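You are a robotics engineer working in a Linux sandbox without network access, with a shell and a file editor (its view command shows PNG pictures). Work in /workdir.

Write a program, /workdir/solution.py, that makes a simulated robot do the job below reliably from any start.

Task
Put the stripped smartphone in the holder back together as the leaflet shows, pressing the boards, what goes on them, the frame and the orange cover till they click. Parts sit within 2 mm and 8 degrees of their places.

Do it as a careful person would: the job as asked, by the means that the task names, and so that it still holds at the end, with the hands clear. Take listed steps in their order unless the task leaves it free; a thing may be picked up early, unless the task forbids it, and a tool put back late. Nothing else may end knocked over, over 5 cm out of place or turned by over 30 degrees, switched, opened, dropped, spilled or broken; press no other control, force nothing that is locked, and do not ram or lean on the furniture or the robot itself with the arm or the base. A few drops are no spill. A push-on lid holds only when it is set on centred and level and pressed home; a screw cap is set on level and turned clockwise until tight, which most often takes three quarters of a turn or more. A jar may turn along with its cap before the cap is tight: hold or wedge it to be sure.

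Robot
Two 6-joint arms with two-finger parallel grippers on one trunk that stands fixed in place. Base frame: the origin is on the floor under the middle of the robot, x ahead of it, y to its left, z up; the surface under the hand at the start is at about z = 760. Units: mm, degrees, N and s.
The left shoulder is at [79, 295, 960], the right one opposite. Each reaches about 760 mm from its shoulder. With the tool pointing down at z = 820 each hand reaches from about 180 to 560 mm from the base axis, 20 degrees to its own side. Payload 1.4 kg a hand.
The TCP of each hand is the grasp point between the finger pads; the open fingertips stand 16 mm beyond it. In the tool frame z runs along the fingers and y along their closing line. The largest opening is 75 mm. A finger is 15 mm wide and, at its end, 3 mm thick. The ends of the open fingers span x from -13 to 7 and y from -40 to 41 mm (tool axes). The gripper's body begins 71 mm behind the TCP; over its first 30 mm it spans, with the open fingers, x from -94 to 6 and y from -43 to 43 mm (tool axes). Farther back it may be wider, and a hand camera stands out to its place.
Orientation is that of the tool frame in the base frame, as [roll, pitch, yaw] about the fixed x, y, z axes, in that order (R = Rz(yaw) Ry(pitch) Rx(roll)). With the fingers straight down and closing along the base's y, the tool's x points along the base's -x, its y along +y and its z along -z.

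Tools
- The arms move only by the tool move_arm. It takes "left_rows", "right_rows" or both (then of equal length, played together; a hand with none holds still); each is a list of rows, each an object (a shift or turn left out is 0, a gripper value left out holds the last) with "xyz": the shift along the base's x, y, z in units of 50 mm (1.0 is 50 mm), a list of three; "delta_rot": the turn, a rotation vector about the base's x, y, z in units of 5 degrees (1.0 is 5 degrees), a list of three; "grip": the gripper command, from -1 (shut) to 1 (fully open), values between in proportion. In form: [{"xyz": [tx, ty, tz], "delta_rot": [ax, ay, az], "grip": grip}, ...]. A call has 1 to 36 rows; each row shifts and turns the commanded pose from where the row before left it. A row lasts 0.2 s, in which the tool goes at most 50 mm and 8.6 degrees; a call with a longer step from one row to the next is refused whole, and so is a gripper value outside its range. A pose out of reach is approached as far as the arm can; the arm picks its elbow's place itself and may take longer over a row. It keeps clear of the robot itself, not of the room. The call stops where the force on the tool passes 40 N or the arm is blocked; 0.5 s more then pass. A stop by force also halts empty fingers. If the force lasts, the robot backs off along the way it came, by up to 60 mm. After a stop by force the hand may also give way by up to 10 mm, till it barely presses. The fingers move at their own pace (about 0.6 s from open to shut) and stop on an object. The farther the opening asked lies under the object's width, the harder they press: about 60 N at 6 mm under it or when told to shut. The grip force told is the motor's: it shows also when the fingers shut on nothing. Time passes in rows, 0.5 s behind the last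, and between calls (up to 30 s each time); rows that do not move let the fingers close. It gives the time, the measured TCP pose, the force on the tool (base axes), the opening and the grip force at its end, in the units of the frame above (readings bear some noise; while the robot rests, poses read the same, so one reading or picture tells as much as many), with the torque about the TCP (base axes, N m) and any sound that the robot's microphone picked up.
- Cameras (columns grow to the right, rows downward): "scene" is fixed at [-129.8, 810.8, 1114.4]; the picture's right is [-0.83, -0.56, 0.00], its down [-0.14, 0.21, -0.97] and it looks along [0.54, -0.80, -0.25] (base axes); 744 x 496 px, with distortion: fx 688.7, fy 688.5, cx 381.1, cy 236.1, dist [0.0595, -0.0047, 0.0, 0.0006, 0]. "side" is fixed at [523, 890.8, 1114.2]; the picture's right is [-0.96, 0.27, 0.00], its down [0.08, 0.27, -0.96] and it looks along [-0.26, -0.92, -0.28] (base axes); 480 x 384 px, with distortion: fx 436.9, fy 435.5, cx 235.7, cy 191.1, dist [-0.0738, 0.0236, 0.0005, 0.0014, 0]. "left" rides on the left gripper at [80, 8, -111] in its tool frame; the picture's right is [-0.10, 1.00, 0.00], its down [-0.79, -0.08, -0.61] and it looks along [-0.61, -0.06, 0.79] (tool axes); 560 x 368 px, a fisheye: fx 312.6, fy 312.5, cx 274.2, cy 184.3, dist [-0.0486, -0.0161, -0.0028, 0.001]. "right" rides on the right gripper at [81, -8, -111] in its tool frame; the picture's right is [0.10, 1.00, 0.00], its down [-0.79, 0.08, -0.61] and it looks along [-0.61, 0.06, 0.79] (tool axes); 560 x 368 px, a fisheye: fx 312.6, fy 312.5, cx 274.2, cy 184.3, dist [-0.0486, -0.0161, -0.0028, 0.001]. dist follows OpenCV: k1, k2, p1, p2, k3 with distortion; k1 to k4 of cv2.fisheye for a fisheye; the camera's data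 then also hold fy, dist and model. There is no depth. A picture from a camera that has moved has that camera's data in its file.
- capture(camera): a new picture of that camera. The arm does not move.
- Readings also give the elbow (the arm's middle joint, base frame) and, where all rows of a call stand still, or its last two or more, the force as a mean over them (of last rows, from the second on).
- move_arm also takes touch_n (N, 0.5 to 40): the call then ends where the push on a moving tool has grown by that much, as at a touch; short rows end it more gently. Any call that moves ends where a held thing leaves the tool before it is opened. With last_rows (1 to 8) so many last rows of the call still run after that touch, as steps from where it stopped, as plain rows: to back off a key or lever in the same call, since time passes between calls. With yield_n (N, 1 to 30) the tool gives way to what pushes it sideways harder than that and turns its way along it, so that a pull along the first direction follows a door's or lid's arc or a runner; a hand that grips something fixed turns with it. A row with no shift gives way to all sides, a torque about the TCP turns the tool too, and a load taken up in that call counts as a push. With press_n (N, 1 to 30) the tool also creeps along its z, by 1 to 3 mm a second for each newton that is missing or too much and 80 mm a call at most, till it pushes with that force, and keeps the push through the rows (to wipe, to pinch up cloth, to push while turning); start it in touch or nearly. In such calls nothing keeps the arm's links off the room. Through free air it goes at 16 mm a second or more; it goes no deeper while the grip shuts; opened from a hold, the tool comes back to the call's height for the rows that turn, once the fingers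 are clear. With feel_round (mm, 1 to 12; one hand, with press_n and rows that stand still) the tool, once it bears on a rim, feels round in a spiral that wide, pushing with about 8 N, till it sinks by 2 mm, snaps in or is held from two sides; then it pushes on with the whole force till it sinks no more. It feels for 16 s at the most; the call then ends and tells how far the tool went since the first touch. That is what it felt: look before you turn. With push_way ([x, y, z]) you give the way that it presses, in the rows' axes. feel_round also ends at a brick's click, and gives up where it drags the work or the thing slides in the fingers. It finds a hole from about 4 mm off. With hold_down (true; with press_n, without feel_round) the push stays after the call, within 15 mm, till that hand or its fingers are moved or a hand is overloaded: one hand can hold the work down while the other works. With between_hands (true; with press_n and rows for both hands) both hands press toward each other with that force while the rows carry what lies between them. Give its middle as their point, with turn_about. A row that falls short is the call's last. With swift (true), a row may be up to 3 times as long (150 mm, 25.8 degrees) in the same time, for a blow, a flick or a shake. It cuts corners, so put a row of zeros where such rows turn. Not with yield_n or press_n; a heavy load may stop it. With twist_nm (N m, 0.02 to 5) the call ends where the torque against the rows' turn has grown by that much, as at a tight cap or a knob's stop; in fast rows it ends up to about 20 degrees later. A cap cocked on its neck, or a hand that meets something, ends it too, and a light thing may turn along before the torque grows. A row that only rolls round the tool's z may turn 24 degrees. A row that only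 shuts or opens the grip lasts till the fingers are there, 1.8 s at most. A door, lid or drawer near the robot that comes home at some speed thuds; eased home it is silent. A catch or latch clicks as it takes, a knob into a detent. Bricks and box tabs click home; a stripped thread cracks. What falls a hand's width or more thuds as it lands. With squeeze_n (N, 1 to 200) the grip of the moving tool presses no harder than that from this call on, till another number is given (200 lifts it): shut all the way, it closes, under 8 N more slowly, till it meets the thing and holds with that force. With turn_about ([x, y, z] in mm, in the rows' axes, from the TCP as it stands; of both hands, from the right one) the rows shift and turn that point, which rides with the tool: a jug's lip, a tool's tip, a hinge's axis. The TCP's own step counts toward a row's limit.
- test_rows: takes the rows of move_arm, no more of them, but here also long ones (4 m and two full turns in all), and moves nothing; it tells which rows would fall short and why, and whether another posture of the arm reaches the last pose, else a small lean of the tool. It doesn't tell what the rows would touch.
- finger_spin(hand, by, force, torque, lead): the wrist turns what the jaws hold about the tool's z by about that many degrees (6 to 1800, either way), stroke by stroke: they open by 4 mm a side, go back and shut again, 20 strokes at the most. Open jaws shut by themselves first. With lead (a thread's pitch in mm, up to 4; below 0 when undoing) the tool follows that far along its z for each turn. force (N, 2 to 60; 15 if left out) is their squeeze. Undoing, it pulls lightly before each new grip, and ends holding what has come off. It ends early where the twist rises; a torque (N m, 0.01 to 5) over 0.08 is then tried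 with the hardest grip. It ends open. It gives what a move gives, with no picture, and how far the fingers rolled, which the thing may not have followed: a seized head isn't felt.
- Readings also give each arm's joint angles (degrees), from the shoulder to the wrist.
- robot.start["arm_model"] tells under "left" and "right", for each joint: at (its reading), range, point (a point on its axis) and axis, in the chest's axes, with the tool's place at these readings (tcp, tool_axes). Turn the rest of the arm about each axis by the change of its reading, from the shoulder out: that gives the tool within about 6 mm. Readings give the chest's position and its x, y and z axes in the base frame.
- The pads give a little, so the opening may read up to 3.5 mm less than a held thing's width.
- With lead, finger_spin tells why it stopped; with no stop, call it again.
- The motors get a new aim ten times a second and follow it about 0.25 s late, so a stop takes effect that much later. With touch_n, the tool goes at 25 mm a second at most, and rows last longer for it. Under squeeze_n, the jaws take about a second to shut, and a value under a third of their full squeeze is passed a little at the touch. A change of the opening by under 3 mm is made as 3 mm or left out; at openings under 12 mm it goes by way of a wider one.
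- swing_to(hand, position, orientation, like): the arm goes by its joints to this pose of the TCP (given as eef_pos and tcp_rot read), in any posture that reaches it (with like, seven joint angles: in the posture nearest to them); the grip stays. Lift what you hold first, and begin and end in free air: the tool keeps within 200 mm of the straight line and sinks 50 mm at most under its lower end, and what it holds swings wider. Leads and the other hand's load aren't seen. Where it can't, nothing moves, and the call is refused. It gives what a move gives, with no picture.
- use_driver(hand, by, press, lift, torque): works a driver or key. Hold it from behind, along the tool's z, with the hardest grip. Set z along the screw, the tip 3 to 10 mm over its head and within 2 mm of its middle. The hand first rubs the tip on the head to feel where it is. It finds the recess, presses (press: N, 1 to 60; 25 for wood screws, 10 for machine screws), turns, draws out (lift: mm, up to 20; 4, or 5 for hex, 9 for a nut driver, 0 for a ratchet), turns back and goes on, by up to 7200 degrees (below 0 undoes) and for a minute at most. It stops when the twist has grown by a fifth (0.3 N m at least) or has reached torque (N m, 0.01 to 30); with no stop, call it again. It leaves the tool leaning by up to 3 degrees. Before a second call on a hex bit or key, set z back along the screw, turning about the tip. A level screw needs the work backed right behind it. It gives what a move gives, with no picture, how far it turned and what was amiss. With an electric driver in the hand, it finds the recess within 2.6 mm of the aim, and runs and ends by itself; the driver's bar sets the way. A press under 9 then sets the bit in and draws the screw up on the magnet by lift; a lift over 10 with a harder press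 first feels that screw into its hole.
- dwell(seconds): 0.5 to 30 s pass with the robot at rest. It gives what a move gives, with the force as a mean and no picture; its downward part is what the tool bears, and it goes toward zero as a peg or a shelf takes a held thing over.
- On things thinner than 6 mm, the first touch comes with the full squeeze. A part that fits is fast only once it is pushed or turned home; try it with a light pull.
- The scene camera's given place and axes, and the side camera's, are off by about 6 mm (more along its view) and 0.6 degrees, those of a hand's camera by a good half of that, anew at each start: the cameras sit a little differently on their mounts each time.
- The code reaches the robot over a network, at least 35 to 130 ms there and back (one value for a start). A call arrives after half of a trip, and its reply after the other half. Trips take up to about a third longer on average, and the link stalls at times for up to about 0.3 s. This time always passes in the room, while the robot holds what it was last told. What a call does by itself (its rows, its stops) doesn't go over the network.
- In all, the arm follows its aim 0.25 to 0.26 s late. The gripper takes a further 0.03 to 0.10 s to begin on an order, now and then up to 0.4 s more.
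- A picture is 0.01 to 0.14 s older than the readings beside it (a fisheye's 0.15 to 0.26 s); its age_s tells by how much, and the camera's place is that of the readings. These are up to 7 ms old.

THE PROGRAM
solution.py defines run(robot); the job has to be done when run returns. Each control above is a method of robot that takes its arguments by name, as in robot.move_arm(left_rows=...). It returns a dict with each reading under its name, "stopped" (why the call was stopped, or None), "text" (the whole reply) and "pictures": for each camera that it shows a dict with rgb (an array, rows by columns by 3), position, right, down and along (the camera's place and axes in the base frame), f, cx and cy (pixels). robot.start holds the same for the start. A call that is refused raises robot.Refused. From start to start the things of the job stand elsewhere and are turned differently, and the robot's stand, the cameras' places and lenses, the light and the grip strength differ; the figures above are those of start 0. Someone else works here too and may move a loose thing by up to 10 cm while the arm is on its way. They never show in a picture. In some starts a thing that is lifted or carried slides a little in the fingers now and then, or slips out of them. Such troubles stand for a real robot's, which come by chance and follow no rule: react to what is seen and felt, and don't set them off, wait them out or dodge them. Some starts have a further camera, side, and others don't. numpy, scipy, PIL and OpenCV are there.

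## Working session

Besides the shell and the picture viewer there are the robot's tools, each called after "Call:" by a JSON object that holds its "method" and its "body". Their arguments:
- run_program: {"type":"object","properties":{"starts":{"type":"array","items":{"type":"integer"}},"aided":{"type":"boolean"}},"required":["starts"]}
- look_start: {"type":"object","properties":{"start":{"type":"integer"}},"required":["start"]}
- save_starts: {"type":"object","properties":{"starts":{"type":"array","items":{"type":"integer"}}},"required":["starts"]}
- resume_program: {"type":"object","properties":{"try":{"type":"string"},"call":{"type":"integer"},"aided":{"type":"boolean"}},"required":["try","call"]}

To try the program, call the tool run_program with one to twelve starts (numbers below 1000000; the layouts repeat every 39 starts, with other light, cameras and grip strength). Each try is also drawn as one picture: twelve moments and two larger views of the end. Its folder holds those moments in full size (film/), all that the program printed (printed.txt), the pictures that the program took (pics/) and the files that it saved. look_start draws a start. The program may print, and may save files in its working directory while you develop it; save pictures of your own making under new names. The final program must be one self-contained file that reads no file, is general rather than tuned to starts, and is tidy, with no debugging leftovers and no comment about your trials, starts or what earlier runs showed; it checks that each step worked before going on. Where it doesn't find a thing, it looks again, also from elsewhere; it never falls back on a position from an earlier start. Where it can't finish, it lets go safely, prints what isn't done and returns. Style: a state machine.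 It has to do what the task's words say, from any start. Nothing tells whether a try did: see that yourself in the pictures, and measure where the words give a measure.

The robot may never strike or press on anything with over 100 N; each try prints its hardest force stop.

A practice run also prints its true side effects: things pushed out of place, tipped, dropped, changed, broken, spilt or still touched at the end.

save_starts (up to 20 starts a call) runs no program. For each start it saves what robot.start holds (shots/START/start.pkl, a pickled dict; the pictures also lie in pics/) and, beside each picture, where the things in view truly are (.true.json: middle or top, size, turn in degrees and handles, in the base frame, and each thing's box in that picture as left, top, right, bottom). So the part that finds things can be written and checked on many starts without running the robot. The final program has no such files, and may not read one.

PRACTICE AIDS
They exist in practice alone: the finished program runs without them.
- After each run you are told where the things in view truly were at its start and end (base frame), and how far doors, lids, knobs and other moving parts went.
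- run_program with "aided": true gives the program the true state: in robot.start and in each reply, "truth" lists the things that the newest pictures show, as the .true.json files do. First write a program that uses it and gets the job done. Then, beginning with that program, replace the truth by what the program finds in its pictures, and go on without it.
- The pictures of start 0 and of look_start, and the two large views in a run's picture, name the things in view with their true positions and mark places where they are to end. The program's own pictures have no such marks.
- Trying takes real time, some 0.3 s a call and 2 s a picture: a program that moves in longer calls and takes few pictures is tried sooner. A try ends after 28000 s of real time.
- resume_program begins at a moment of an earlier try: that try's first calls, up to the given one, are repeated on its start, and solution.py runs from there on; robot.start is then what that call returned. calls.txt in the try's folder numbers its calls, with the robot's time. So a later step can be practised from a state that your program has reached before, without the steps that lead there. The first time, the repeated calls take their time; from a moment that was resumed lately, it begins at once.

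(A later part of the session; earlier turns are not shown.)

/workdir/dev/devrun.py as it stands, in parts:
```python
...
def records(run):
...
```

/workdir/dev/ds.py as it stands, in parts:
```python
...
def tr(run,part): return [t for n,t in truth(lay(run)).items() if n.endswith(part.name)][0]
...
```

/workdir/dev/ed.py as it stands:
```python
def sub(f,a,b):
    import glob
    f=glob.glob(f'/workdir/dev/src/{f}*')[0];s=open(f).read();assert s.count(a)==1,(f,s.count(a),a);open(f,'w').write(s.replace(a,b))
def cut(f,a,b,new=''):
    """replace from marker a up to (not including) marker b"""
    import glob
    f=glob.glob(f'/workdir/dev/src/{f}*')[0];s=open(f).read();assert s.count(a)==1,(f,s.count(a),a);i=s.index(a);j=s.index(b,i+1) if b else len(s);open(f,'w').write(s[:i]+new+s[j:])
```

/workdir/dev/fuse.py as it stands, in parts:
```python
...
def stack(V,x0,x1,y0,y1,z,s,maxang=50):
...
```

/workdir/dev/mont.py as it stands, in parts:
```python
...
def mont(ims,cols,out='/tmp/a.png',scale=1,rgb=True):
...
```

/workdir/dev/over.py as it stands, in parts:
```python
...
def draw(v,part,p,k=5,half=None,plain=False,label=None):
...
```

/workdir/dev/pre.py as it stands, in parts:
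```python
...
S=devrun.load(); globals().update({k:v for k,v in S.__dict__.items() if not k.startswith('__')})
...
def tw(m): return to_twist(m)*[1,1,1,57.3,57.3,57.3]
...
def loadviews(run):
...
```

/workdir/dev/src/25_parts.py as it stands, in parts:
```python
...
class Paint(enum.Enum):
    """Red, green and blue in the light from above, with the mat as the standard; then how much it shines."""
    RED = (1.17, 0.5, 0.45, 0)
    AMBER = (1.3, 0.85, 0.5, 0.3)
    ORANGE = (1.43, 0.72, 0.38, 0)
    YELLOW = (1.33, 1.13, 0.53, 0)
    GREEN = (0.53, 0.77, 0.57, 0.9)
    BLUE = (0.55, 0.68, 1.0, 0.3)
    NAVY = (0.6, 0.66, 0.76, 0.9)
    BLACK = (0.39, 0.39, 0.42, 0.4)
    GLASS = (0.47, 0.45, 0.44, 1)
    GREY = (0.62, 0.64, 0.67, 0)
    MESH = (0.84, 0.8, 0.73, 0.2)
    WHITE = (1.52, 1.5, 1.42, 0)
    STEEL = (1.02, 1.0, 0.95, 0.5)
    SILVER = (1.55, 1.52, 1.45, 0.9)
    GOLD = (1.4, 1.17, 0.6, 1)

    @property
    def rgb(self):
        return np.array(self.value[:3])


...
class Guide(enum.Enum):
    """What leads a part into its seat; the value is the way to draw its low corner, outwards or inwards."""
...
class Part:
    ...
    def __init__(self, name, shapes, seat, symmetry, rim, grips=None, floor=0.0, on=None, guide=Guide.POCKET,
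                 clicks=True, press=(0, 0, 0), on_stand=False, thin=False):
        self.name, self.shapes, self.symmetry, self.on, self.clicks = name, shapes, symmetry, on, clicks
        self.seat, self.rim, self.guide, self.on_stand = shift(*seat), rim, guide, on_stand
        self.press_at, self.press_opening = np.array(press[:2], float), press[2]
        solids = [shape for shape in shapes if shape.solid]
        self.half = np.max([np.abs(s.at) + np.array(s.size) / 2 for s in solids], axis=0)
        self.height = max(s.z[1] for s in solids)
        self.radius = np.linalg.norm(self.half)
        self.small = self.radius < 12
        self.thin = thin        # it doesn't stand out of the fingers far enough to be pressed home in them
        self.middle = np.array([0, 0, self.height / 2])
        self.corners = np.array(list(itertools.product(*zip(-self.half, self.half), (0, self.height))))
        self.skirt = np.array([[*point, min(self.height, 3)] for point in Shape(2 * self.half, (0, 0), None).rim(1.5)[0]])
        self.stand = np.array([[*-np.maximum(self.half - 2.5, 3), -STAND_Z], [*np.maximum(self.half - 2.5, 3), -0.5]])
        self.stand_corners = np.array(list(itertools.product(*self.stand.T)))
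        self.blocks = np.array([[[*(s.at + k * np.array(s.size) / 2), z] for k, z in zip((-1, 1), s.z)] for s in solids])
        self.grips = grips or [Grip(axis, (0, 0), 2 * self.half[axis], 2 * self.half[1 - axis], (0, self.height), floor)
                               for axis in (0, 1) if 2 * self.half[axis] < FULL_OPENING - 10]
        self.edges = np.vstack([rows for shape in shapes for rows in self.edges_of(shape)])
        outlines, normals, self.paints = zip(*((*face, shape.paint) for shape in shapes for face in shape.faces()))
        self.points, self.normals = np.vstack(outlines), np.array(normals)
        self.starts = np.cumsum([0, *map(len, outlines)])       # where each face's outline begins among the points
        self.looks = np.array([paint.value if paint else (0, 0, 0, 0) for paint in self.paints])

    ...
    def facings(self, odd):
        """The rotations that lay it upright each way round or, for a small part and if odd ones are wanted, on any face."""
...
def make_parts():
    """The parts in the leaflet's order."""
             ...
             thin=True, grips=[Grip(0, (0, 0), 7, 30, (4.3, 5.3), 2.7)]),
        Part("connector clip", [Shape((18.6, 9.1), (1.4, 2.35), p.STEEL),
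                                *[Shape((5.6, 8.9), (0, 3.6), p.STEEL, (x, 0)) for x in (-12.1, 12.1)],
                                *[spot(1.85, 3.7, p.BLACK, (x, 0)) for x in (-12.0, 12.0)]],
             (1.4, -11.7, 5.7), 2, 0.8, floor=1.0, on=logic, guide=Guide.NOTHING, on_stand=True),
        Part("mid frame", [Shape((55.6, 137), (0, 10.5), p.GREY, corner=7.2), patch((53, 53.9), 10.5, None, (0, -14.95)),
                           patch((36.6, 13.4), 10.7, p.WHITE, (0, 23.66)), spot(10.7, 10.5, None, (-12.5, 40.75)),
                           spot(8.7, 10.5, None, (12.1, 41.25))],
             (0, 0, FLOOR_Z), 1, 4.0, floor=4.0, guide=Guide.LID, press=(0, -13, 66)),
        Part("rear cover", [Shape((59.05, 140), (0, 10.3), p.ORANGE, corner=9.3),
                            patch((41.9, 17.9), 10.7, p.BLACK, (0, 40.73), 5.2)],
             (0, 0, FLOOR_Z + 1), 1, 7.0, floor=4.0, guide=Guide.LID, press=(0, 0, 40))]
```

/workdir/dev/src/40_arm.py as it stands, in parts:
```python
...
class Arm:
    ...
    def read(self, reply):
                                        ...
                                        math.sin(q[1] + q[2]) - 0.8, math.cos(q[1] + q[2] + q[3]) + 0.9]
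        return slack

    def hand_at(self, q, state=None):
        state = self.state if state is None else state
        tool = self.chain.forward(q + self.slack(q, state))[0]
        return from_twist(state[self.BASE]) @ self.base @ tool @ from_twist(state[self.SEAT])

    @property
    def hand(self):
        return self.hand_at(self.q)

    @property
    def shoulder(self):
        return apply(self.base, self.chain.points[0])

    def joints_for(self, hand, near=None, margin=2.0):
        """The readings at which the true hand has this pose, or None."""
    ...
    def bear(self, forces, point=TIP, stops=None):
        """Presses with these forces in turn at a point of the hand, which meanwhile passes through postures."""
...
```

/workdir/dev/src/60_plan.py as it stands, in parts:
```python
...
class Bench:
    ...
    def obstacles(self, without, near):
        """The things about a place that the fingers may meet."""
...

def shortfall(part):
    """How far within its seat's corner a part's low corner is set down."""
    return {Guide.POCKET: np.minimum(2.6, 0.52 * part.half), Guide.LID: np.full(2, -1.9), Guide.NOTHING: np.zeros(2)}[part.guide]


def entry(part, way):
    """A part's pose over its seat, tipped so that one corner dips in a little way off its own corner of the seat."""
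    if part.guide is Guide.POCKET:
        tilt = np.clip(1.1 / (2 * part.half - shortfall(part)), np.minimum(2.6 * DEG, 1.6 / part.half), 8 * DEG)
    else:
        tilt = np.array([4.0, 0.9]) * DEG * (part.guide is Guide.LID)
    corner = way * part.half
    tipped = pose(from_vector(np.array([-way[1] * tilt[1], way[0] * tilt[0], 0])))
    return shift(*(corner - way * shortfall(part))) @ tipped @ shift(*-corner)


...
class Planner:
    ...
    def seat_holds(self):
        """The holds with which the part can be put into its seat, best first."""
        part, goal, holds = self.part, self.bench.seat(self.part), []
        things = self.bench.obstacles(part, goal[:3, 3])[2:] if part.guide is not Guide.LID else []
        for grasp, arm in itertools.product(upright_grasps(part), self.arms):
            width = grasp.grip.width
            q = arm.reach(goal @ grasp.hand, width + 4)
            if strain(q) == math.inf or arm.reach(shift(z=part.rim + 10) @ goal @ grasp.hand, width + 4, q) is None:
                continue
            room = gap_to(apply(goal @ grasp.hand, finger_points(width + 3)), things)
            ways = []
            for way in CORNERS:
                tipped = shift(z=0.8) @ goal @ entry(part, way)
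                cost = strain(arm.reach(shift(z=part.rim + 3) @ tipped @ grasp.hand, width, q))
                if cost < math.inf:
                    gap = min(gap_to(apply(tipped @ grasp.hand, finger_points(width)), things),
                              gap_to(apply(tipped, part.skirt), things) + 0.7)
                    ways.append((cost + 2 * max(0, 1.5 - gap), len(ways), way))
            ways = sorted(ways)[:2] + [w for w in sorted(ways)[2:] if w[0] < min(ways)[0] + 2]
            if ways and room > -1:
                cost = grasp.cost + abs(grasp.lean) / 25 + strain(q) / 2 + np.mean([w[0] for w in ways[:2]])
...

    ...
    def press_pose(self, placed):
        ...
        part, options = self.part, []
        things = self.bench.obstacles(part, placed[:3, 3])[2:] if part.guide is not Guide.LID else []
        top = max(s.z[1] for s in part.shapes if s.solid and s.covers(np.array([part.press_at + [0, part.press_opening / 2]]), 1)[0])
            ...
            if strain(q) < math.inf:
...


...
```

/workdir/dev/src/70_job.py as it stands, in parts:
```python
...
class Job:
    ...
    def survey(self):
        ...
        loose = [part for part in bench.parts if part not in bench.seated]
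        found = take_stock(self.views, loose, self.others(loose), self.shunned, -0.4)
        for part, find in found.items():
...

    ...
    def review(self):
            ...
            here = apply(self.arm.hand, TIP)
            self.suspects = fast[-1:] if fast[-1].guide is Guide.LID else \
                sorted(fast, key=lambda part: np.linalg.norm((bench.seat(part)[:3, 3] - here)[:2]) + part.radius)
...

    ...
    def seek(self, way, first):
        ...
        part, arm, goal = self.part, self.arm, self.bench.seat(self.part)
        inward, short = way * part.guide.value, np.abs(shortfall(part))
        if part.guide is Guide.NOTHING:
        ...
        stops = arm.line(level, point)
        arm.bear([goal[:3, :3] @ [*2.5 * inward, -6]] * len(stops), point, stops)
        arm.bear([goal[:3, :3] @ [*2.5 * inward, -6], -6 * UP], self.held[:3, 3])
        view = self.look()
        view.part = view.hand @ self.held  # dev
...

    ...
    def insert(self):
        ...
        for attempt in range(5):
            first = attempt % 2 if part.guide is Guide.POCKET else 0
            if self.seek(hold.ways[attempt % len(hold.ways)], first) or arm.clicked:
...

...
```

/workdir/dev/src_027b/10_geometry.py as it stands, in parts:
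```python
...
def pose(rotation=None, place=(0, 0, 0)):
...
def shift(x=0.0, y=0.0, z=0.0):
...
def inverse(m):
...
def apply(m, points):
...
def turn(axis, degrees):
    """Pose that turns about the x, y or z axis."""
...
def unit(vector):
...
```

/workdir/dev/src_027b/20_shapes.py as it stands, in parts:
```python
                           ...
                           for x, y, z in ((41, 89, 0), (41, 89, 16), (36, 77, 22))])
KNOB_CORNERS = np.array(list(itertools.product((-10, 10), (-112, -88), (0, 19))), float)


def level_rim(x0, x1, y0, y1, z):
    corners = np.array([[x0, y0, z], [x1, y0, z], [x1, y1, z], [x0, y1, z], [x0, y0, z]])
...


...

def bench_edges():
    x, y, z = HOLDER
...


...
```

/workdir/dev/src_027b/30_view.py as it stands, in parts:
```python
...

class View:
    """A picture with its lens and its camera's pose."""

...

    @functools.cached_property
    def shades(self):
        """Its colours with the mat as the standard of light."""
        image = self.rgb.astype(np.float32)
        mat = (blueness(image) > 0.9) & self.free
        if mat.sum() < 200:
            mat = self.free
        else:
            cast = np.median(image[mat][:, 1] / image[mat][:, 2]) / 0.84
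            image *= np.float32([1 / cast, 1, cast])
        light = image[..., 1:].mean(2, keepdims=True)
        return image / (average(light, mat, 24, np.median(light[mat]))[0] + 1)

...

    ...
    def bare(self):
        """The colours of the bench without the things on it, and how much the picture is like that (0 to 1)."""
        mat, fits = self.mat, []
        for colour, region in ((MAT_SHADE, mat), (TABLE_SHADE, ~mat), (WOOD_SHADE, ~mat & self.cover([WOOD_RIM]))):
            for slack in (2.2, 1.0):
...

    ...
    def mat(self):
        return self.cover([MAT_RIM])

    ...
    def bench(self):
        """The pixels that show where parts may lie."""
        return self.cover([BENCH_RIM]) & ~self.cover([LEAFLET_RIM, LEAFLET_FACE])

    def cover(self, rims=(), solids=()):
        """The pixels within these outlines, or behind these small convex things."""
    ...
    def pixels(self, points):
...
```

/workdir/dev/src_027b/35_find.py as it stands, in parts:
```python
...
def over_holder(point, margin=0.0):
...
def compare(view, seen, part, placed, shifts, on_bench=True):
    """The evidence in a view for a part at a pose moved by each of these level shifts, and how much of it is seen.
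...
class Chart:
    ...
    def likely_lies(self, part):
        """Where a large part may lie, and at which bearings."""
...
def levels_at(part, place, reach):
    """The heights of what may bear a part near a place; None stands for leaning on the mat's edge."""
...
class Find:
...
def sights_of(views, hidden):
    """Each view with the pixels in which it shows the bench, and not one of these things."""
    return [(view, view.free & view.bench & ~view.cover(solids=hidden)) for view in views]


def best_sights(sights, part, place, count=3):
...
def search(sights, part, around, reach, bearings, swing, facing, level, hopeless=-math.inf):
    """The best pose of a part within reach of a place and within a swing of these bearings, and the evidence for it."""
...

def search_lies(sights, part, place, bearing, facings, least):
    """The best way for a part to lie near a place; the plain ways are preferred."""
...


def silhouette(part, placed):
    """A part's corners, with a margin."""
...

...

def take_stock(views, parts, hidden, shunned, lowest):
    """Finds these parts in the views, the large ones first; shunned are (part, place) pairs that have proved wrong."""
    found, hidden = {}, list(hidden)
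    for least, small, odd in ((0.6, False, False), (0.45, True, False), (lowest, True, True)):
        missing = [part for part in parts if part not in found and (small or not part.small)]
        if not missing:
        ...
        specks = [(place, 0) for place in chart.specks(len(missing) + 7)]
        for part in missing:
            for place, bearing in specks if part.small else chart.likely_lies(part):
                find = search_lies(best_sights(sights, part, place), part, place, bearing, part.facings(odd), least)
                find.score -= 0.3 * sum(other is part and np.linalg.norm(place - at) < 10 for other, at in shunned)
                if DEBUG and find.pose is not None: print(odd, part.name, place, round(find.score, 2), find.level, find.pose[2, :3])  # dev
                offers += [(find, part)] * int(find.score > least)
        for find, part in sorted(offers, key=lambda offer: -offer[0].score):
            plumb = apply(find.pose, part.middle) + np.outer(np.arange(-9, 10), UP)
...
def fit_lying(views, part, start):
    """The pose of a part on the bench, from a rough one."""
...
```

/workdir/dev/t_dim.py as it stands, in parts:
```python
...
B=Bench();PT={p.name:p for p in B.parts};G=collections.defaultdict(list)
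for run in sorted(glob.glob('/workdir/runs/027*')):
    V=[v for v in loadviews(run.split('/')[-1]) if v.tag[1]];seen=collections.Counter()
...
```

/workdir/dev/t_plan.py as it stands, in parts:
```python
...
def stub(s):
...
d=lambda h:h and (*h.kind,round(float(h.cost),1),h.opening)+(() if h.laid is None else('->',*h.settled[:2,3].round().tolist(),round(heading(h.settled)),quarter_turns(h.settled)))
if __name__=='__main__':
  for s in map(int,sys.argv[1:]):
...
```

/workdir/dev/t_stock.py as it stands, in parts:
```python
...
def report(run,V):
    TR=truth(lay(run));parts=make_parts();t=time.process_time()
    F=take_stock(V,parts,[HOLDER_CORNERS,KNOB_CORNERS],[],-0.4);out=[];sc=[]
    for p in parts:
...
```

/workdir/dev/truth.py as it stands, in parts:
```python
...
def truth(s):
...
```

```bash
cd /workdir/dev; cat > /tmp/e3.py <<'E'
import sys;sys.path.insert(0,'/workdir/dev')
from ed import *
sub('25','MESH = (0.84, 0.8, 0.73, 0.2)','MESH = (0.77, 0.74, 0.68, 0.25)')
# frame
sub('25','clicks=True, press=(0, 0, 0), on_stand=False, thin=False):','clicks=True, press=(0, 0, 0), on_stand=False, thin=False, slack=2.6):')
sub('25','''        self.small = self.radius < 12
''','''        self.small, self.shell = self.radius < 12, self.radius > 60
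        self.shortfall = guide.value * np.minimum(slack, 0.52 * self.half)      # of its low corner, as it is set down
''')
sub('25','(0, 0, FLOOR_Z), 1, 4.0, floor=4.0, guide=Guide.LID, press=(0, -13, 66))','(0, 0, FLOOR_Z), 1, 4.0, floor=4.0, press=(0, -13, 66), slack=1.5)')
sub('25','guide=Guide.LID, press=(0, 0, 40))','guide=Guide.LID, press=(0, 0, 40), slack=1.9)')
cut('60','def shortfall(part):','def entry(')
sub('60','1.1 / (2 * part.half - shortfall(part))','1.1 / (2 * part.half - part.shortfall)')
sub('60','way * shortfall(part))','way * part.shortfall)')
sub('70','np.abs(shortfall(part))','np.abs(part.shortfall)')
sub('60','things = self.bench.obstacles(part, goal[:3, 3])[2:] if part.guide is not Guide.LID else []','things = [] if part.shell else self.bench.obstacles(part, goal[:3, 3])[2:]')
sub('60','things = self.bench.obstacles(part, placed[:3, 3])[2:] if part.guide is not Guide.LID else []','things = [] if part.shell else self.bench.obstacles(part, placed[:3, 3])[2:]')
sub('70','fast[-1:] if fast[-1].guide is Guide.LID else','fast[-1:] if fast[-1].shell else')
sub('70','first = attempt % 2 if part.guide is Guide.POCKET else 0','first = 0 if part.shell else attempt % 2')
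sub('70','''        arm.bear([goal[:3, :3] @ [*2.5 * inward, -6]] * len(stops), point, stops)
        arm.bear([goal[:3, :3] @ [*2.5 * inward, -6], -6 * UP], self.held[:3, 3])
''','''        push = goal[:3, :3] @ [*(1.5 if part.guide is Guide.LID else 2.5) * inward, -6]      # a lid would draw the phone along
        arm.bear([push] * len(stops), point, stops)
        arm.bear([push, -6 * UP], self.held[:3, 3])
''')
# stock rounds
cut('35','def search_lies(','def silhouette(','''def search_lies(sights, part, place, bearing, least, prejudice):
    """The best way for a part to lie near a place; the plain ways are preferred, upright by so much."""
    best, reach = Find(least, None, None), 5 if part.small else 10
    for facing, level in itertools.product(part.facings(prejudice < math.inf), levels_at(part, place, reach) if sights else []):
        span = 360 / part.symmetry if abs(facing[2, 2]) > 0.5 else 360
        bearings, swing = (np.arange(0, span, 30), 15) if part.small else (bearing + np.array([-6, 0, 6]), 3)
        find = search(sights, part, place, reach, bearings, swing, facing, level, best.score)
        find.score -= (prejudice if facing[2, 2] < 0.5 else 0) + min(0.08, prejudice) * (level is None)
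        find.score -= 0.2 * (part.on_stand and level != STAND_Z)
        if DEBUG > 1: print("     ", part.name, place, facing[2, :3], level, round(find.score, 2))  # dev
        best = max(best, find, key=lambda f: f.score)
    return best


''')
sub('35','''def take_stock(views, parts, hidden, shunned, lowest):
    """Finds these parts in the views, the large ones first; shunned are (part, place) pairs that have proved wrong."""
    found, hidden = {}, list(hidden)
    for least, small, odd in ((0.6, False, False), (0.45, True, False), (lowest, True, True)):
''','''SURVEY_ROUNDS = ((0.6, False, math.inf), (0.45, True, math.inf), (-0.4, True, 0.15))


def take_stock(views, parts, hidden, shunned, rounds, near=None):
    """Finds these parts in the views, anywhere or near a place; shunned are (part, place) pairs that have proved wrong.

    Each round has the least score that counts, whether small parts are sought, and the prejudice for upright ones.
    """
    found, hidden = {}, list(hidden)
    for least, small, prejudice in rounds:
''')
sub('35','''        for part in missing:
            for place, bearing in specks if part.small else chart.likely_lies(part):
                find = search_lies(best_sights(sights, part, place), part, place, bearing, part.facings(odd), least)
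''','''        for part in missing:
            lies = specks if part.small else chart.likely_lies(part)
            if near is not None:
                lies = [lie for lie in lies if np.linalg.norm(lie[0] - near) < 15] or [(near, 0)] * part.small
            for place, bearing in lies:
                find = search_lies(best_sights(sights, part, place), part, place, bearing, least, prejudice)
''')
sub('35','print(odd, part.name','print(prejudice, part.name')
sub('70','self.shunned, -0.4)','self.shunned, SURVEY_ROUNDS)')
E
python /tmp/e3.py; sed -i 's/\[\],-0.4)/[],SURVEY_ROUNDS)/' t_stock.py; cat > t_ex.py <<'E'
"""t_ex.py RUNPAT: redo the EXAMINE searches on stored views"""
from t_plan import *
import glob,re
def examines(run):
    R=list(devrun.records(run));T=np.maximum.accumulate([r.get('t',0) for _,_,r in R]);V=loadviews(run);L=open(f'/workdir/runs/{run}/log.txt').read().split('== ')
    for l in L:
        m=re.match(r'EXAMINE (.*) t ([\d.]+)',l)
        if not m: continue
        n=np.searchsorted(T,float(m[2])+.01);vs=[v for v in V if v.n>=n][:3]
        k=re.search(r'(?:not here|examined \S+ \S+) \[([^\]]*)\]',l)
        if k and len(vs)==3: yield m[1],float(m[2]),np.array(k[1].split(),float)[:2],vs,l
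if __name__=='__main__':
  S.DEBUG=2*('-d' in sys.argv)
  for pat in sys.argv[1].split(','):
   for run in sorted(glob.glob('/workdir/runs/'+pat)):
    run=run.split('/')[-1];s=int(run.split('start')[-1]);_,b=stub(s%39);TR=truth(s);done=Counter()
    for name,t,at,vs,l in examines(run):
        p=[p for p in b.parts if p.name==name][0];key=name,tuple((at/12).round())
        if not p.small or done[key] or over_holder(at): continue
        done[key]+=1;c=time.process_time()
        hid=[HOLDER_CORNERS,KNOB_CORNERS]+[silhouette(o,q) for o,q in b.poses.items() if o is not p and b.parts.index(o)>b.parts.index(p)]
        f=take_stock(vs,[p],hid,[],[(-.6,True,.04)],at).get(p);tr=[x for n,x in TR.items() if n.endswith(name)][0]
        print(run[-3:],int(t),name[:6],at.round(),'true',tr['w'].round(),tr['tilt'],'->',f and (f'{f.score:.2f} {f.level}',apply(f.pose,p.middle).round().tolist(),int(np.degrees(np.arccos(np.clip(f.pose[2,2],-1,1))))),f'{time.process_time()-c:.0f}s',flush=True)
E
python t_ex.py '027*'
```

```text
117 684 main c [ -8. 336.] true [ -8. 336.   0.] 37 -> ('0.36 None', [-8.0, 338.0, 0.0], 25) 1sTraceback (most recent call last):
  File "/workdir/dev/t_ex.py", line 22, in <module>
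    f=take_stock(vs,[p],hid,[],[(-.6,True,.04)],at).get(p);tr=[x for n,x in TR.items() if n.endswith(name)][0]
      ~~~~~~~~~~^^^^^^^^^^^^^^^^^^^^^^^^^^^^^^^^^^^
  File "/workdir/dev/src/35_find.py", line 234, in take_stock
    lies = [lie for lie in lies if np.linalg.norm(lie[0] - near) < 15] or [(near, 0)] * part.small
                                                                          ~~~~~~~~~~~~^~~~~~~~~~~~
TypeError: can't multiply sequence by non-int of type 'numpy.bool'
```

```bash
cd /workdir/dev; sed -i 's/or \[(near, 0)\] \* part.small/or [(near, 0)] * int(part.small)/' src/35_find.py; python t_ex.py '027*'
```

```text
117 684 main c [ -8. 336.] true [ -8. 336.   0.] 37 -> ('0.36 None', [-8.0, 338.0, 0.0], 25) 1s
121 1516 wide c [-110. -123.] true [-81. 316.   3.] 0 -> None 0s
121 1722 main c [-111. -126.] true [-112. -192.    3.] 0 -> None 0s
121 1734 main c [-210. -118.] true [-112. -192.    3.] 0 -> ('0.05 -6.0', [-204.0, -117.0, -0.0], 90) 0s
121 1781 main c [-216.  -76.] true [-112. -192.    3.] 0 -> ('-0.00 -6.0', [-217.0, -72.0, -3.0], 0) 0s
129 265 vibrat [-137.   18.] true [-137.   18.    3.] 0 -> ('0.95 0.0', [-137.0, 18.0, 3.0], 0) 0s
129 280 vibrat [-137.   18.] true [-137.   18.    3.] 0 -> ('0.93 0.0', [-137.0, 18.0, 3.0], 0) 0s
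129 500 sim re [-150.   15.] true [-150.   15.    9.] 0 -> ('-0.33 6.8', [-138.0, 17.0, 9.0], 180) 1s
129 509 sim re [-168.   19.] true [-150.   15.    9.] 0 -> ('1.51 0.0', [-168.0, 19.0, 2.0], 180) 1s
129 831 sim re [-85.  33.] true [-150.   15.    9.] 0 -> ('0.20 6.8', [-84.0, 34.0, 9.0], 180) 1s
129 1440 shield [-166.  -23.] true [-150.  135.    9.] 0 -> ('0.66 0.0', [-150.0, -23.0, 2.0], 0) 0s
129 1452 shield [-150.  -23.] true [-150.  135.    9.] 0 -> ('0.74 0.0', [-150.0, -23.0, 2.0], 0) 1s
129 1655 wide c [-32. 327.] true [-33. 326.   3.] 0 -> ('0.57 0.0', [-32.0, 327.0, 3.0], 0) 0s
130 479 sim re [-148.   17.] true [-149.   15.   10.] 4 -> ('0.09 6.8', [-140.0, 21.0, 9.0], 180) 1s
130 576 sim re [-146.   22.] true [-149.   15.   10.] 4 -> ('0.41 6.8', [-139.0, 17.0, 9.0], 180) 1s
130 654 sim re [-113. -135.] true [-149.   15.   10.] 4 -> ('0.63 0.0', [-112.0, -134.0, 7.0], 90) 1s
130 703 sim re [-152.  -98.] true [-149.   15.   10.] 4 -> ('0.60 0.0', [-150.0, -98.0, 7.0], 90) 1s
130 750 sim re [-111. -143.] true [-149.   15.   10.] 4 -> ('0.46 0.0', [-110.0, -141.0, 7.0], 90) 1s
130 844 sim re [-114. -140.] true [-149.   15.   10.] 4 -> ('0.50 0.0', [-113.0, -139.0, 7.0], 90) 1s
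130 894 sim re [-148.  -98.] true [-149.   15.   10.] 4 -> ('0.65 0.0', [-150.0, -98.0, 7.0], 90) 1s
130 991 sim re [-152. -106.] true [-149.   15.   10.] 4 -> ('0.67 0.0', [-151.0, -104.0, 7.0], 90) 1s
130 1481 shield [-141.  136.] true [-150.  135.    9.] 0 -> ('0.09 0.0', [-142.0, 136.0, 8.0], 90) 1s
130 1529 shield [ 82. 202.] true [-150.  135.    9.] 0 -> ('-0.10 -6.0', [89.0, 203.0, -4.0], 0) 1s
130 1729 wide c [ 60. -25.] true [ 59. -25.   3.] 0 -> ('0.52 0.0', [60.0, -25.0, 3.0], 0) 0s
131 118 selfie [-194.  167.] true [-194.  167.    0.] 44 -> ('-0.22 None', [-194.0, 168.0, 0.0], 42) 1s
131 170 selfie [101. 272.] true [-194.  167.    0.] 44 -> ('-0.27 -6.0', [94.0, 268.0, -3.0], 180) 0s
131 244 selfie [-226.  306.] true [-194.  167.    0.] 44 -> None 0s
131 743 wide c [64. 12.] true [64. 11.  3.] 0 -> ('0.67 0.0', [64.0, 11.0, 3.0], 0) 0s
132 238 vibrat [-194. -179.] true [-193. -178.   -1.] 90 -> None 1s
132 291 vibrat [-180.  296.] true [-193. -178.   -1.] 90 -> ('-0.04 0.0', [-181.0, 299.0, 5.0], 90) 0s
132 369 vibrat [   5. -307.] true [-193. -178.   -1.] 90 -> ('0.00 0.0', [-1.0, -300.0, 3.0], 0) 0s
132 1621 wide c [-133.  -41.] true [  -4. -164.    3.] 0 -> ('-0.57 0.0', [-129.0, -44.0, 3.0], 0) 0s
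132 1802 main c [-135.  -44.] true [ 19. 343.  -3.] 0 -> None 0s
132 1846 main c [-88. -77.] true [ 19. 343.  -3.] 0 -> ('0.00 0.0', [-92.0, -73.0, 3.0], 0) 0s
135 389 earpie [-190.   42.] true [-189.   43.    3.] 0 -> ('-0.06 -6.0', [-194.0, 47.0, 1.0], 90) 1s
135 434 earpie [ 95. 264.] true [-189.   43.    3.] 0 -> None 1s
135 516 earpie [ 12. 372.] true [-189.   43.    3.] 0 -> ('-0.59 -6.0', [6.0, 367.0, -3.0], 90) 0s
135 564 vibrat [-181.  296.] true [  83. -231.   -1.] 90 -> ('-0.14 0.0', [-181.0, 297.0, 3.0], 180) 0s
135 611 vibrat [  83. -231.] true [  83. -231.   -1.] 90 -> ('0.25 -6.0', [84.0, -231.0, -1.0], 90) 0s
135 685 vibrat [ 13. 371.] true [  83. -231.   -1.] 90 -> ('-0.36 -6.0', [6.0, 364.0, -1.0], 90) 0s
135 762 vibrat [  27. -144.] true [  83. -231.   -1.] 90 -> ('-0.09 0.0', [33.0, -143.0, 5.0], 90) 0s
135 1029 sim re [-148.    4.] true [-150.   15.    9.] 0 -> ('0.84 0.0', [-148.0, 6.0, 8.0], 90) 0s
135 1090 sim re [-169.  -20.] true [-150.   15.    9.] 0 -> ('0.43 0.0', [-168.0, -19.0, 8.0], 90) 1s
135 1139 sim re [-148.   30.] true [-150.   15.    9.] 0 -> ('1.40 0.0', [-149.0, 31.0, 2.0], 180) 1s
135 1227 sim re [-152.   30.] true [-150.   15.    9.] 0 -> ('1.46 0.0', [-152.0, 30.0, 2.0], 180) 1s
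135 1481 wide c [ 47. 270.] true [ 46. 269.   3.] 0 -> ('0.29 0.0', [48.0, 270.0, 3.0], 0) 0s
135 1529 wide c [ 48. 269.] true [ 46. 269.   3.] 0 -> ('0.46 0.0', [47.0, 270.0, 3.0], 0) 0s
141 605 vibrat [-154.  158.] true [ 45. 136.   3.] 0 -> None 0s
141 649 vibrat [ 45. 136.] true [ 45. 136.   3.] 0 -> ('0.92 0.0', [45.0, 136.0, 3.0], 0) 0s
143 667 main c [-61. 336.] true [-60. 338.   0.] 90 -> ('0.36 -6.0', [-60.0, 339.0, -0.0], 90) 0s
143 731 main c [-152. -100.] true [-60. 338.   0.] 90 -> ('0.31 0.0', [-151.0, -98.0, 6.0], 90) 0s
143 847 main c [-167. -181.] true [-60. 338.   0.] 90 -> ('0.19 0.0', [-164.0, -183.0, 6.0], 90) 0s
143 925 main c [-145.  -94.] true [-60. 338.   0.] 90 -> ('0.69 0.0', [-145.0, -94.0, 3.0], 0) 0s
146 904 wide c [-202.   46.] true [-201.   46.   -1.] 90 -> ('0.10 -6.0', [-202.0, 46.0, -1.0], 90) 0s
146 1021 wide c [-174.  -57.] true [-201.   46.   -1.] 90 -> ('0.40 0.0', [-172.0, -61.0, 5.0], 90) 0s
155 196 earpie [-209. -146.] true [-208. -145.   -3.] 180 -> ('0.10 -6.0', [-209.0, -146.0, -4.0], 180) 0s
155 307 earpie [-170.  -22.] true [-208. -145.   -3.] 180 -> ('0.71 0.0', [-170.0, -22.0, 2.0], 180) 0s
155 356 earpie [-172.  -15.] true [-208. -145.   -3.] 180 -> ('0.76 0.0', [-171.0, -17.0, 3.0], 90) 0s
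155 1295 earpie [-174.  -19.] true [-208. -145.   -3.] 180 -> ('0.50 0.0', [-171.0, -20.0, 3.0], 90) 0s
```

```bash
cd /workdir/dev; cat > /tmp/d5.py <<'E'
import sys;sys.path.insert(0,'/workdir/dev')
from t_ex import *
from over import draw,mont
ims=[];PP={p.name:p for p in make_parts()}
for s,T in ((131,118),(146,904),(155,196),(143,847),(135,611),(117,684)):
    for name,t,at,vs,l in examines(f'027_start{s}'):
        if int(t)!=T: continue
        p=PP[name];f=take_stock(vs,[p],[],[],[(-.6,True,.04)],at)[p]
        for v in vs:
            e,sh=compare(v,v.free&v.bench,p,f.pose,np.zeros((1,2)))
            ims.append(draw(v,p,f.pose,6,25,plain=True,label=f'{s} {e[0]:.2f} {sh[0]:.2f} el{np.degrees(np.arcsin(unit(v.eye-f.pose[:3,3])[2])):.0f}'))
mont(ims,6)
E
python /tmp/d5.py
```

```text
(no output)
```

View /tmp/a.png

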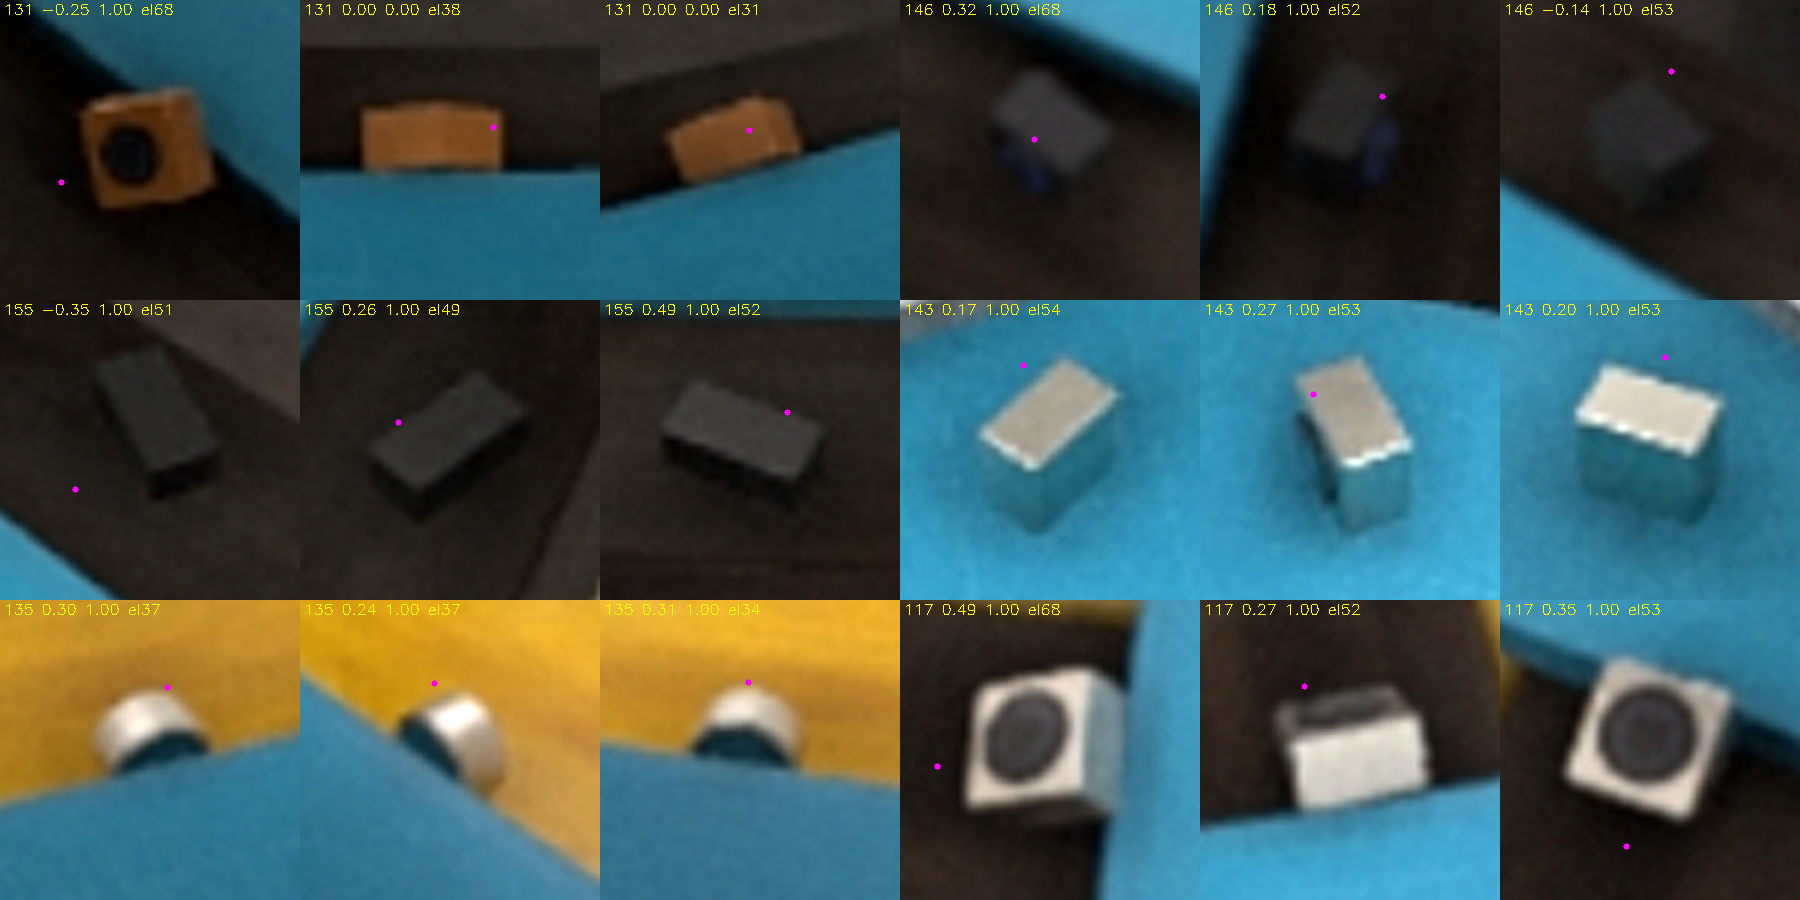

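```bash
cd /workdir/dev; grep -n "RIM\|LEAFLET_FACE\|cover(" src/*.py *.py | grep -v "^src/20" | cut -c1-170; cat > /tmp/e4.py <<'E'
import sys;sys.path.insert(0,'/workdir/dev')
from ed import *
cut('20','def level_rim(','def bench_edges','''BENCH_AREA, WOOD_AREA = ((shift(z=TABLE_Z), (x, 200, -450, 450)) for x in (TABLE_EDGE, -30))
MAT_AREA = np.eye(4), MAT
LEAFLET_AREAS = [(shift(LEAFLET_FOOT[0]) @ turn("y", -tilt), (-2, 400, LEAFLET_SPAN[0] - 4, LEAFLET_SPAN[1] + 4)) for tilt in (0, 60)]


''')
sub('20','''KNOB_CORNERS = np.array(list(itertools.product((-10, 10), (-112, -88), (0, 19))), float)


''','''KNOB_CORNERS = np.array(list(itertools.product((-10, 10), (-112, -88), (0, 19))), float)
''')
sub('30','~mat & self.cover([WOOD_RIM])','~mat & self.area(*WOOD_AREA)')
sub('30','return self.cover([MAT_RIM])','return self.area(*MAT_AREA)')
cut('30','        return self.cover([BENCH_RIM])','    @property\n    def eye','''        return self.area(*BENCH_AREA) & ~self.area(*LEAFLET_AREAS[0]) & ~self.area(*LEAFLET_AREAS[1])

    def area(self, plane, bounds):
        """The pixels of a hand's camera that show a rectangle in a plane."""
        camera = inverse(plane) @ self.camera
        x, y, z = np.moveaxis(fisheye_rays(self.free.shape, *self.focal, *self.centre, *self.dist) @ np.float32(camera[:3, :3].T), -1, 0)
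        span = -camera[2, 3] / np.minimum(z, -1e-6)
        x, y = camera[0, 3] + span * x, camera[1, 3] + span * y
        return (span > 0) & (x > bounds[0]) & (x < bounds[1]) & (y > bounds[2]) & (y < bounds[3])

    def behind(self, solids):
        """The pixels behind these small convex things."""
        mask = np.zeros(self.free.shape, np.uint8)
        for points in solids:
            if (unit(points - self.eye) @ self.camera[:3, 2]).max() > 0.3:
                cv2.fillConvexPoly(mask, cv2.convexHull(np.rint(self.pixels(points)).astype(np.int32)), 1)
        return mask > 0

''')
sub('30','''class View:
''','''@functools.cache
def fisheye_rays(shape, fx, fy, cx, cy, *dist):
    """The line of sight of each pixel."""
    v, u = np.indices(shape)
    flat = np.stack([(u - cx) / fx, (v - cy) / fy], -1)
    angles = np.linspace(0, 1.3, 200)
    angle = np.interp(np.linalg.norm(flat, axis=2), angles * np.polyval([*dist[::-1], 1], angles ** 2), angles)
    return np.float32(np.dstack([unit(flat) * np.sin(angle)[..., None], np.cos(angle)]))


class View:
''')
sub('35','~view.cover(solids=hidden)','~view.behind(hidden)')
E
python /tmp/e4.py; cat > /tmp/d6.py <<'E'
import sys;sys.path.insert(0,'/workdir/dev')
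from t_ex import *
from over import draw,mont
ims=[];PP={p.name:p for p in make_parts()}
for s,T in ((131,118),(132,238),(155,196),(135,389)):
    for name,t,at,vs,l in examines(f'027_start{s}'):
        if int(t)!=T: continue
        for v in vs:
            for k in('mat','bench','bare'): v.__dict__.pop(k,None)
        p=PP[name];f=take_stock(vs,[p],[],[],[(-.9,True,.04)],at)[p];print(s,f.score,f.level,tw(f.pose));q=fit_lying(vs,p,f.pose)
        for v in vs:
            e,sh=compare(v,v.free&v.bench,p,f.pose,np.zeros((1,2)))
            ims.append(draw(v,p,f.pose,6,25,label=f'{s} {e[0]:.2f} {sh[0]:.2f} el{np.degrees(np.arcsin(unit(v.eye-f.pose[:3,3])[2])):.0f}'))
        for v in vs:
            e,sh=compare(v,v.free&v.bench,p,q,np.zeros((1,2)))
            ims.append(draw(v,p,q,6,25,label=f'{s} {e[0]:.2f} {sh[0]:.2f}'))
mont(ims,6)
E
python /tmp/d6.py
```

```text
src/30_view.py:66:        for colour, region in ((MAT_SHADE, mat), (TABLE_SHADE, ~mat), (WOOD_SHADE, ~mat & self.cover([WOOD_RIM]))):
src/30_view.py:82:        return self.cover([MAT_RIM])
src/30_view.py:87:        return self.cover([BENCH_RIM]) & ~self.cover([LEAFLET_RIM, LEAFLET_FACE])
src/30_view.py:89:    def cover(self, rims=(), solids=()):
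src/35_find.py:157:    return [(view, view.free & view.bench & ~view.cover(solids=hidden)) for view in views]
src/70_job.py:506:    def recover(self):
colfit.py:30:    print(run,np.round(np.mean(BL[run]),2),np.round(np.median(V[0].bare[0][V[0].cover([MAT_RIM])&V[0].free],0),2),end='; ',flush=True)
pba.py:99:W=st(1,1,1);K=st(-1,-1,-1);RIM={'step':(1,1,.7),'open':1};HOLE={'step':(-1,-1,-.7)}
pba.py:113:'charging':[([0,0,28,22,0,1.6,0],'XYz',F),([8,-7.5,8,6.5,1.6,5.6,0],'xyXYz'),([-6.3,-.7,14.6,20.6,1.6,2.6,0],'xyXYz',RIM),([-6.3,-.7,12.6,18.6,2.6,2.6,0],'xyXY
pba.py:114:'logic':[([0,0,50,35,0,1.6,0],'XYz',F)]+[([x,0,3,13,1.6,7,0],'xyXYz') for x in(-23.5,23.5)]+[q for x,y,a,b in((13.7,-7,13,15),(-11.5,-7,15,14),(12.5,11,10,10),
131 -0.057423261091558486 None [-193.34  167.82   -2.04  -14.39  -36.17   41.77]
132 -0.5714990808117378 -6.0 [-199.09 -176.76   -1.08   81.93   44.16   44.16]
155 0.09387530193031718 -6.0 [-208.7  -146.56   -1.05  153.2    94.53    0.  ]
135 -0.047180749497744756 -6.0 [-191.77   45.99    0.97 -118.37   17.27  118.37]
```

View /tmp/a.png

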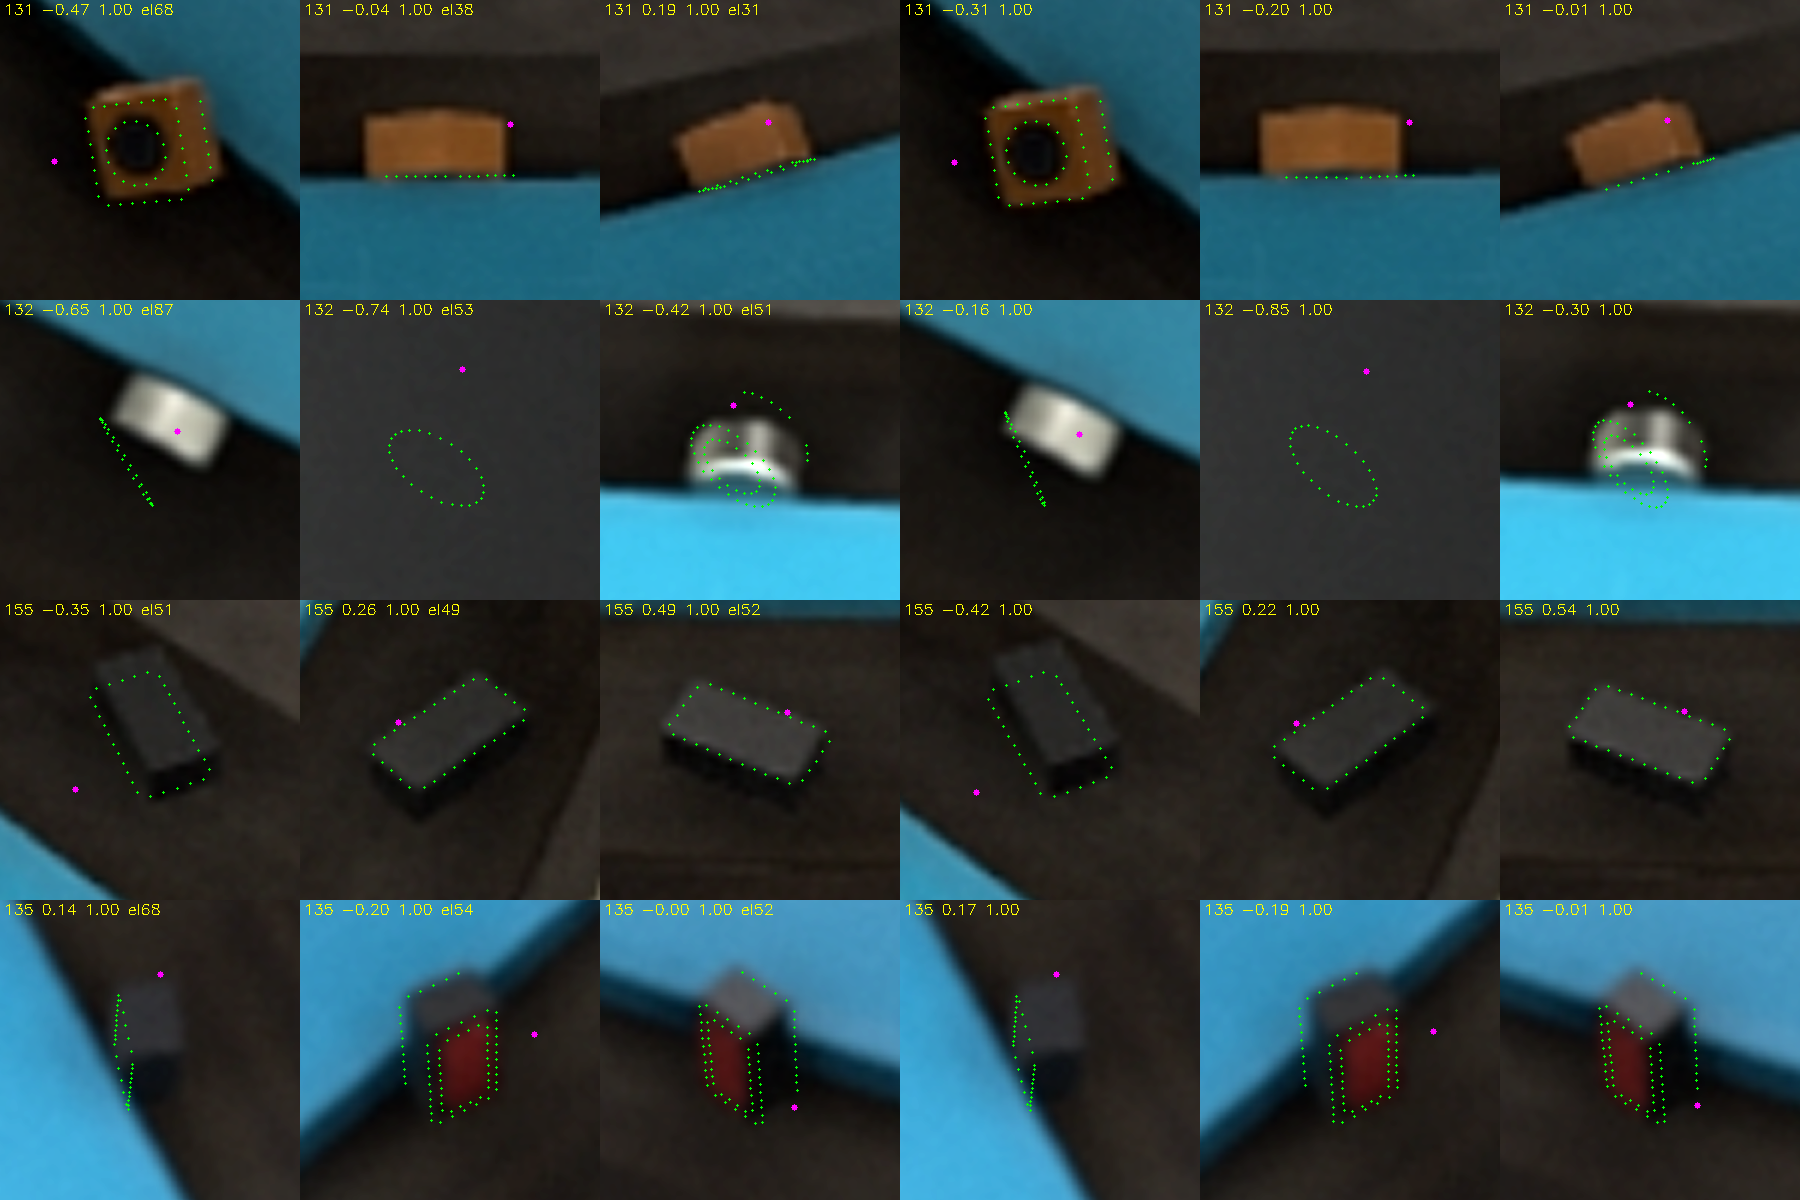

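```bash
cd /workdir/dev; cat > /tmp/d7.py <<'E'
import sys;sys.path.insert(0,'/workdir/dev')
from t_ex import *
from over import draw,mont
import copy
ims=[];PP={p.name:p for p in make_parts()}
for s,T in ((131,118),(132,238),(135,389),(146,904)):
    for name,t,at,vs,l in examines(f'027_start{s}'):
        if int(t)!=T: continue
        for v in vs:
            for k in('mat','bench','bare'): v.__dict__.pop(k,None)
        p=PP[name];q=shift(*at,-3)
        for v in vs:
            ims.append(draw(v,p,q,4,37,plain=True,label=f'{s}'))
            w=copy.copy(v);w.rgb=np.uint8(np.dstack([v.bare[1],v.bare[1],np.maximum(v.bare[1],1-(v.free&v.bench))])*195);ims.append(draw(w,p,q,4,37,plain=True,label=' '))
mont(ims,6)
E
python /tmp/d7.py
```

```text
(no output)
```

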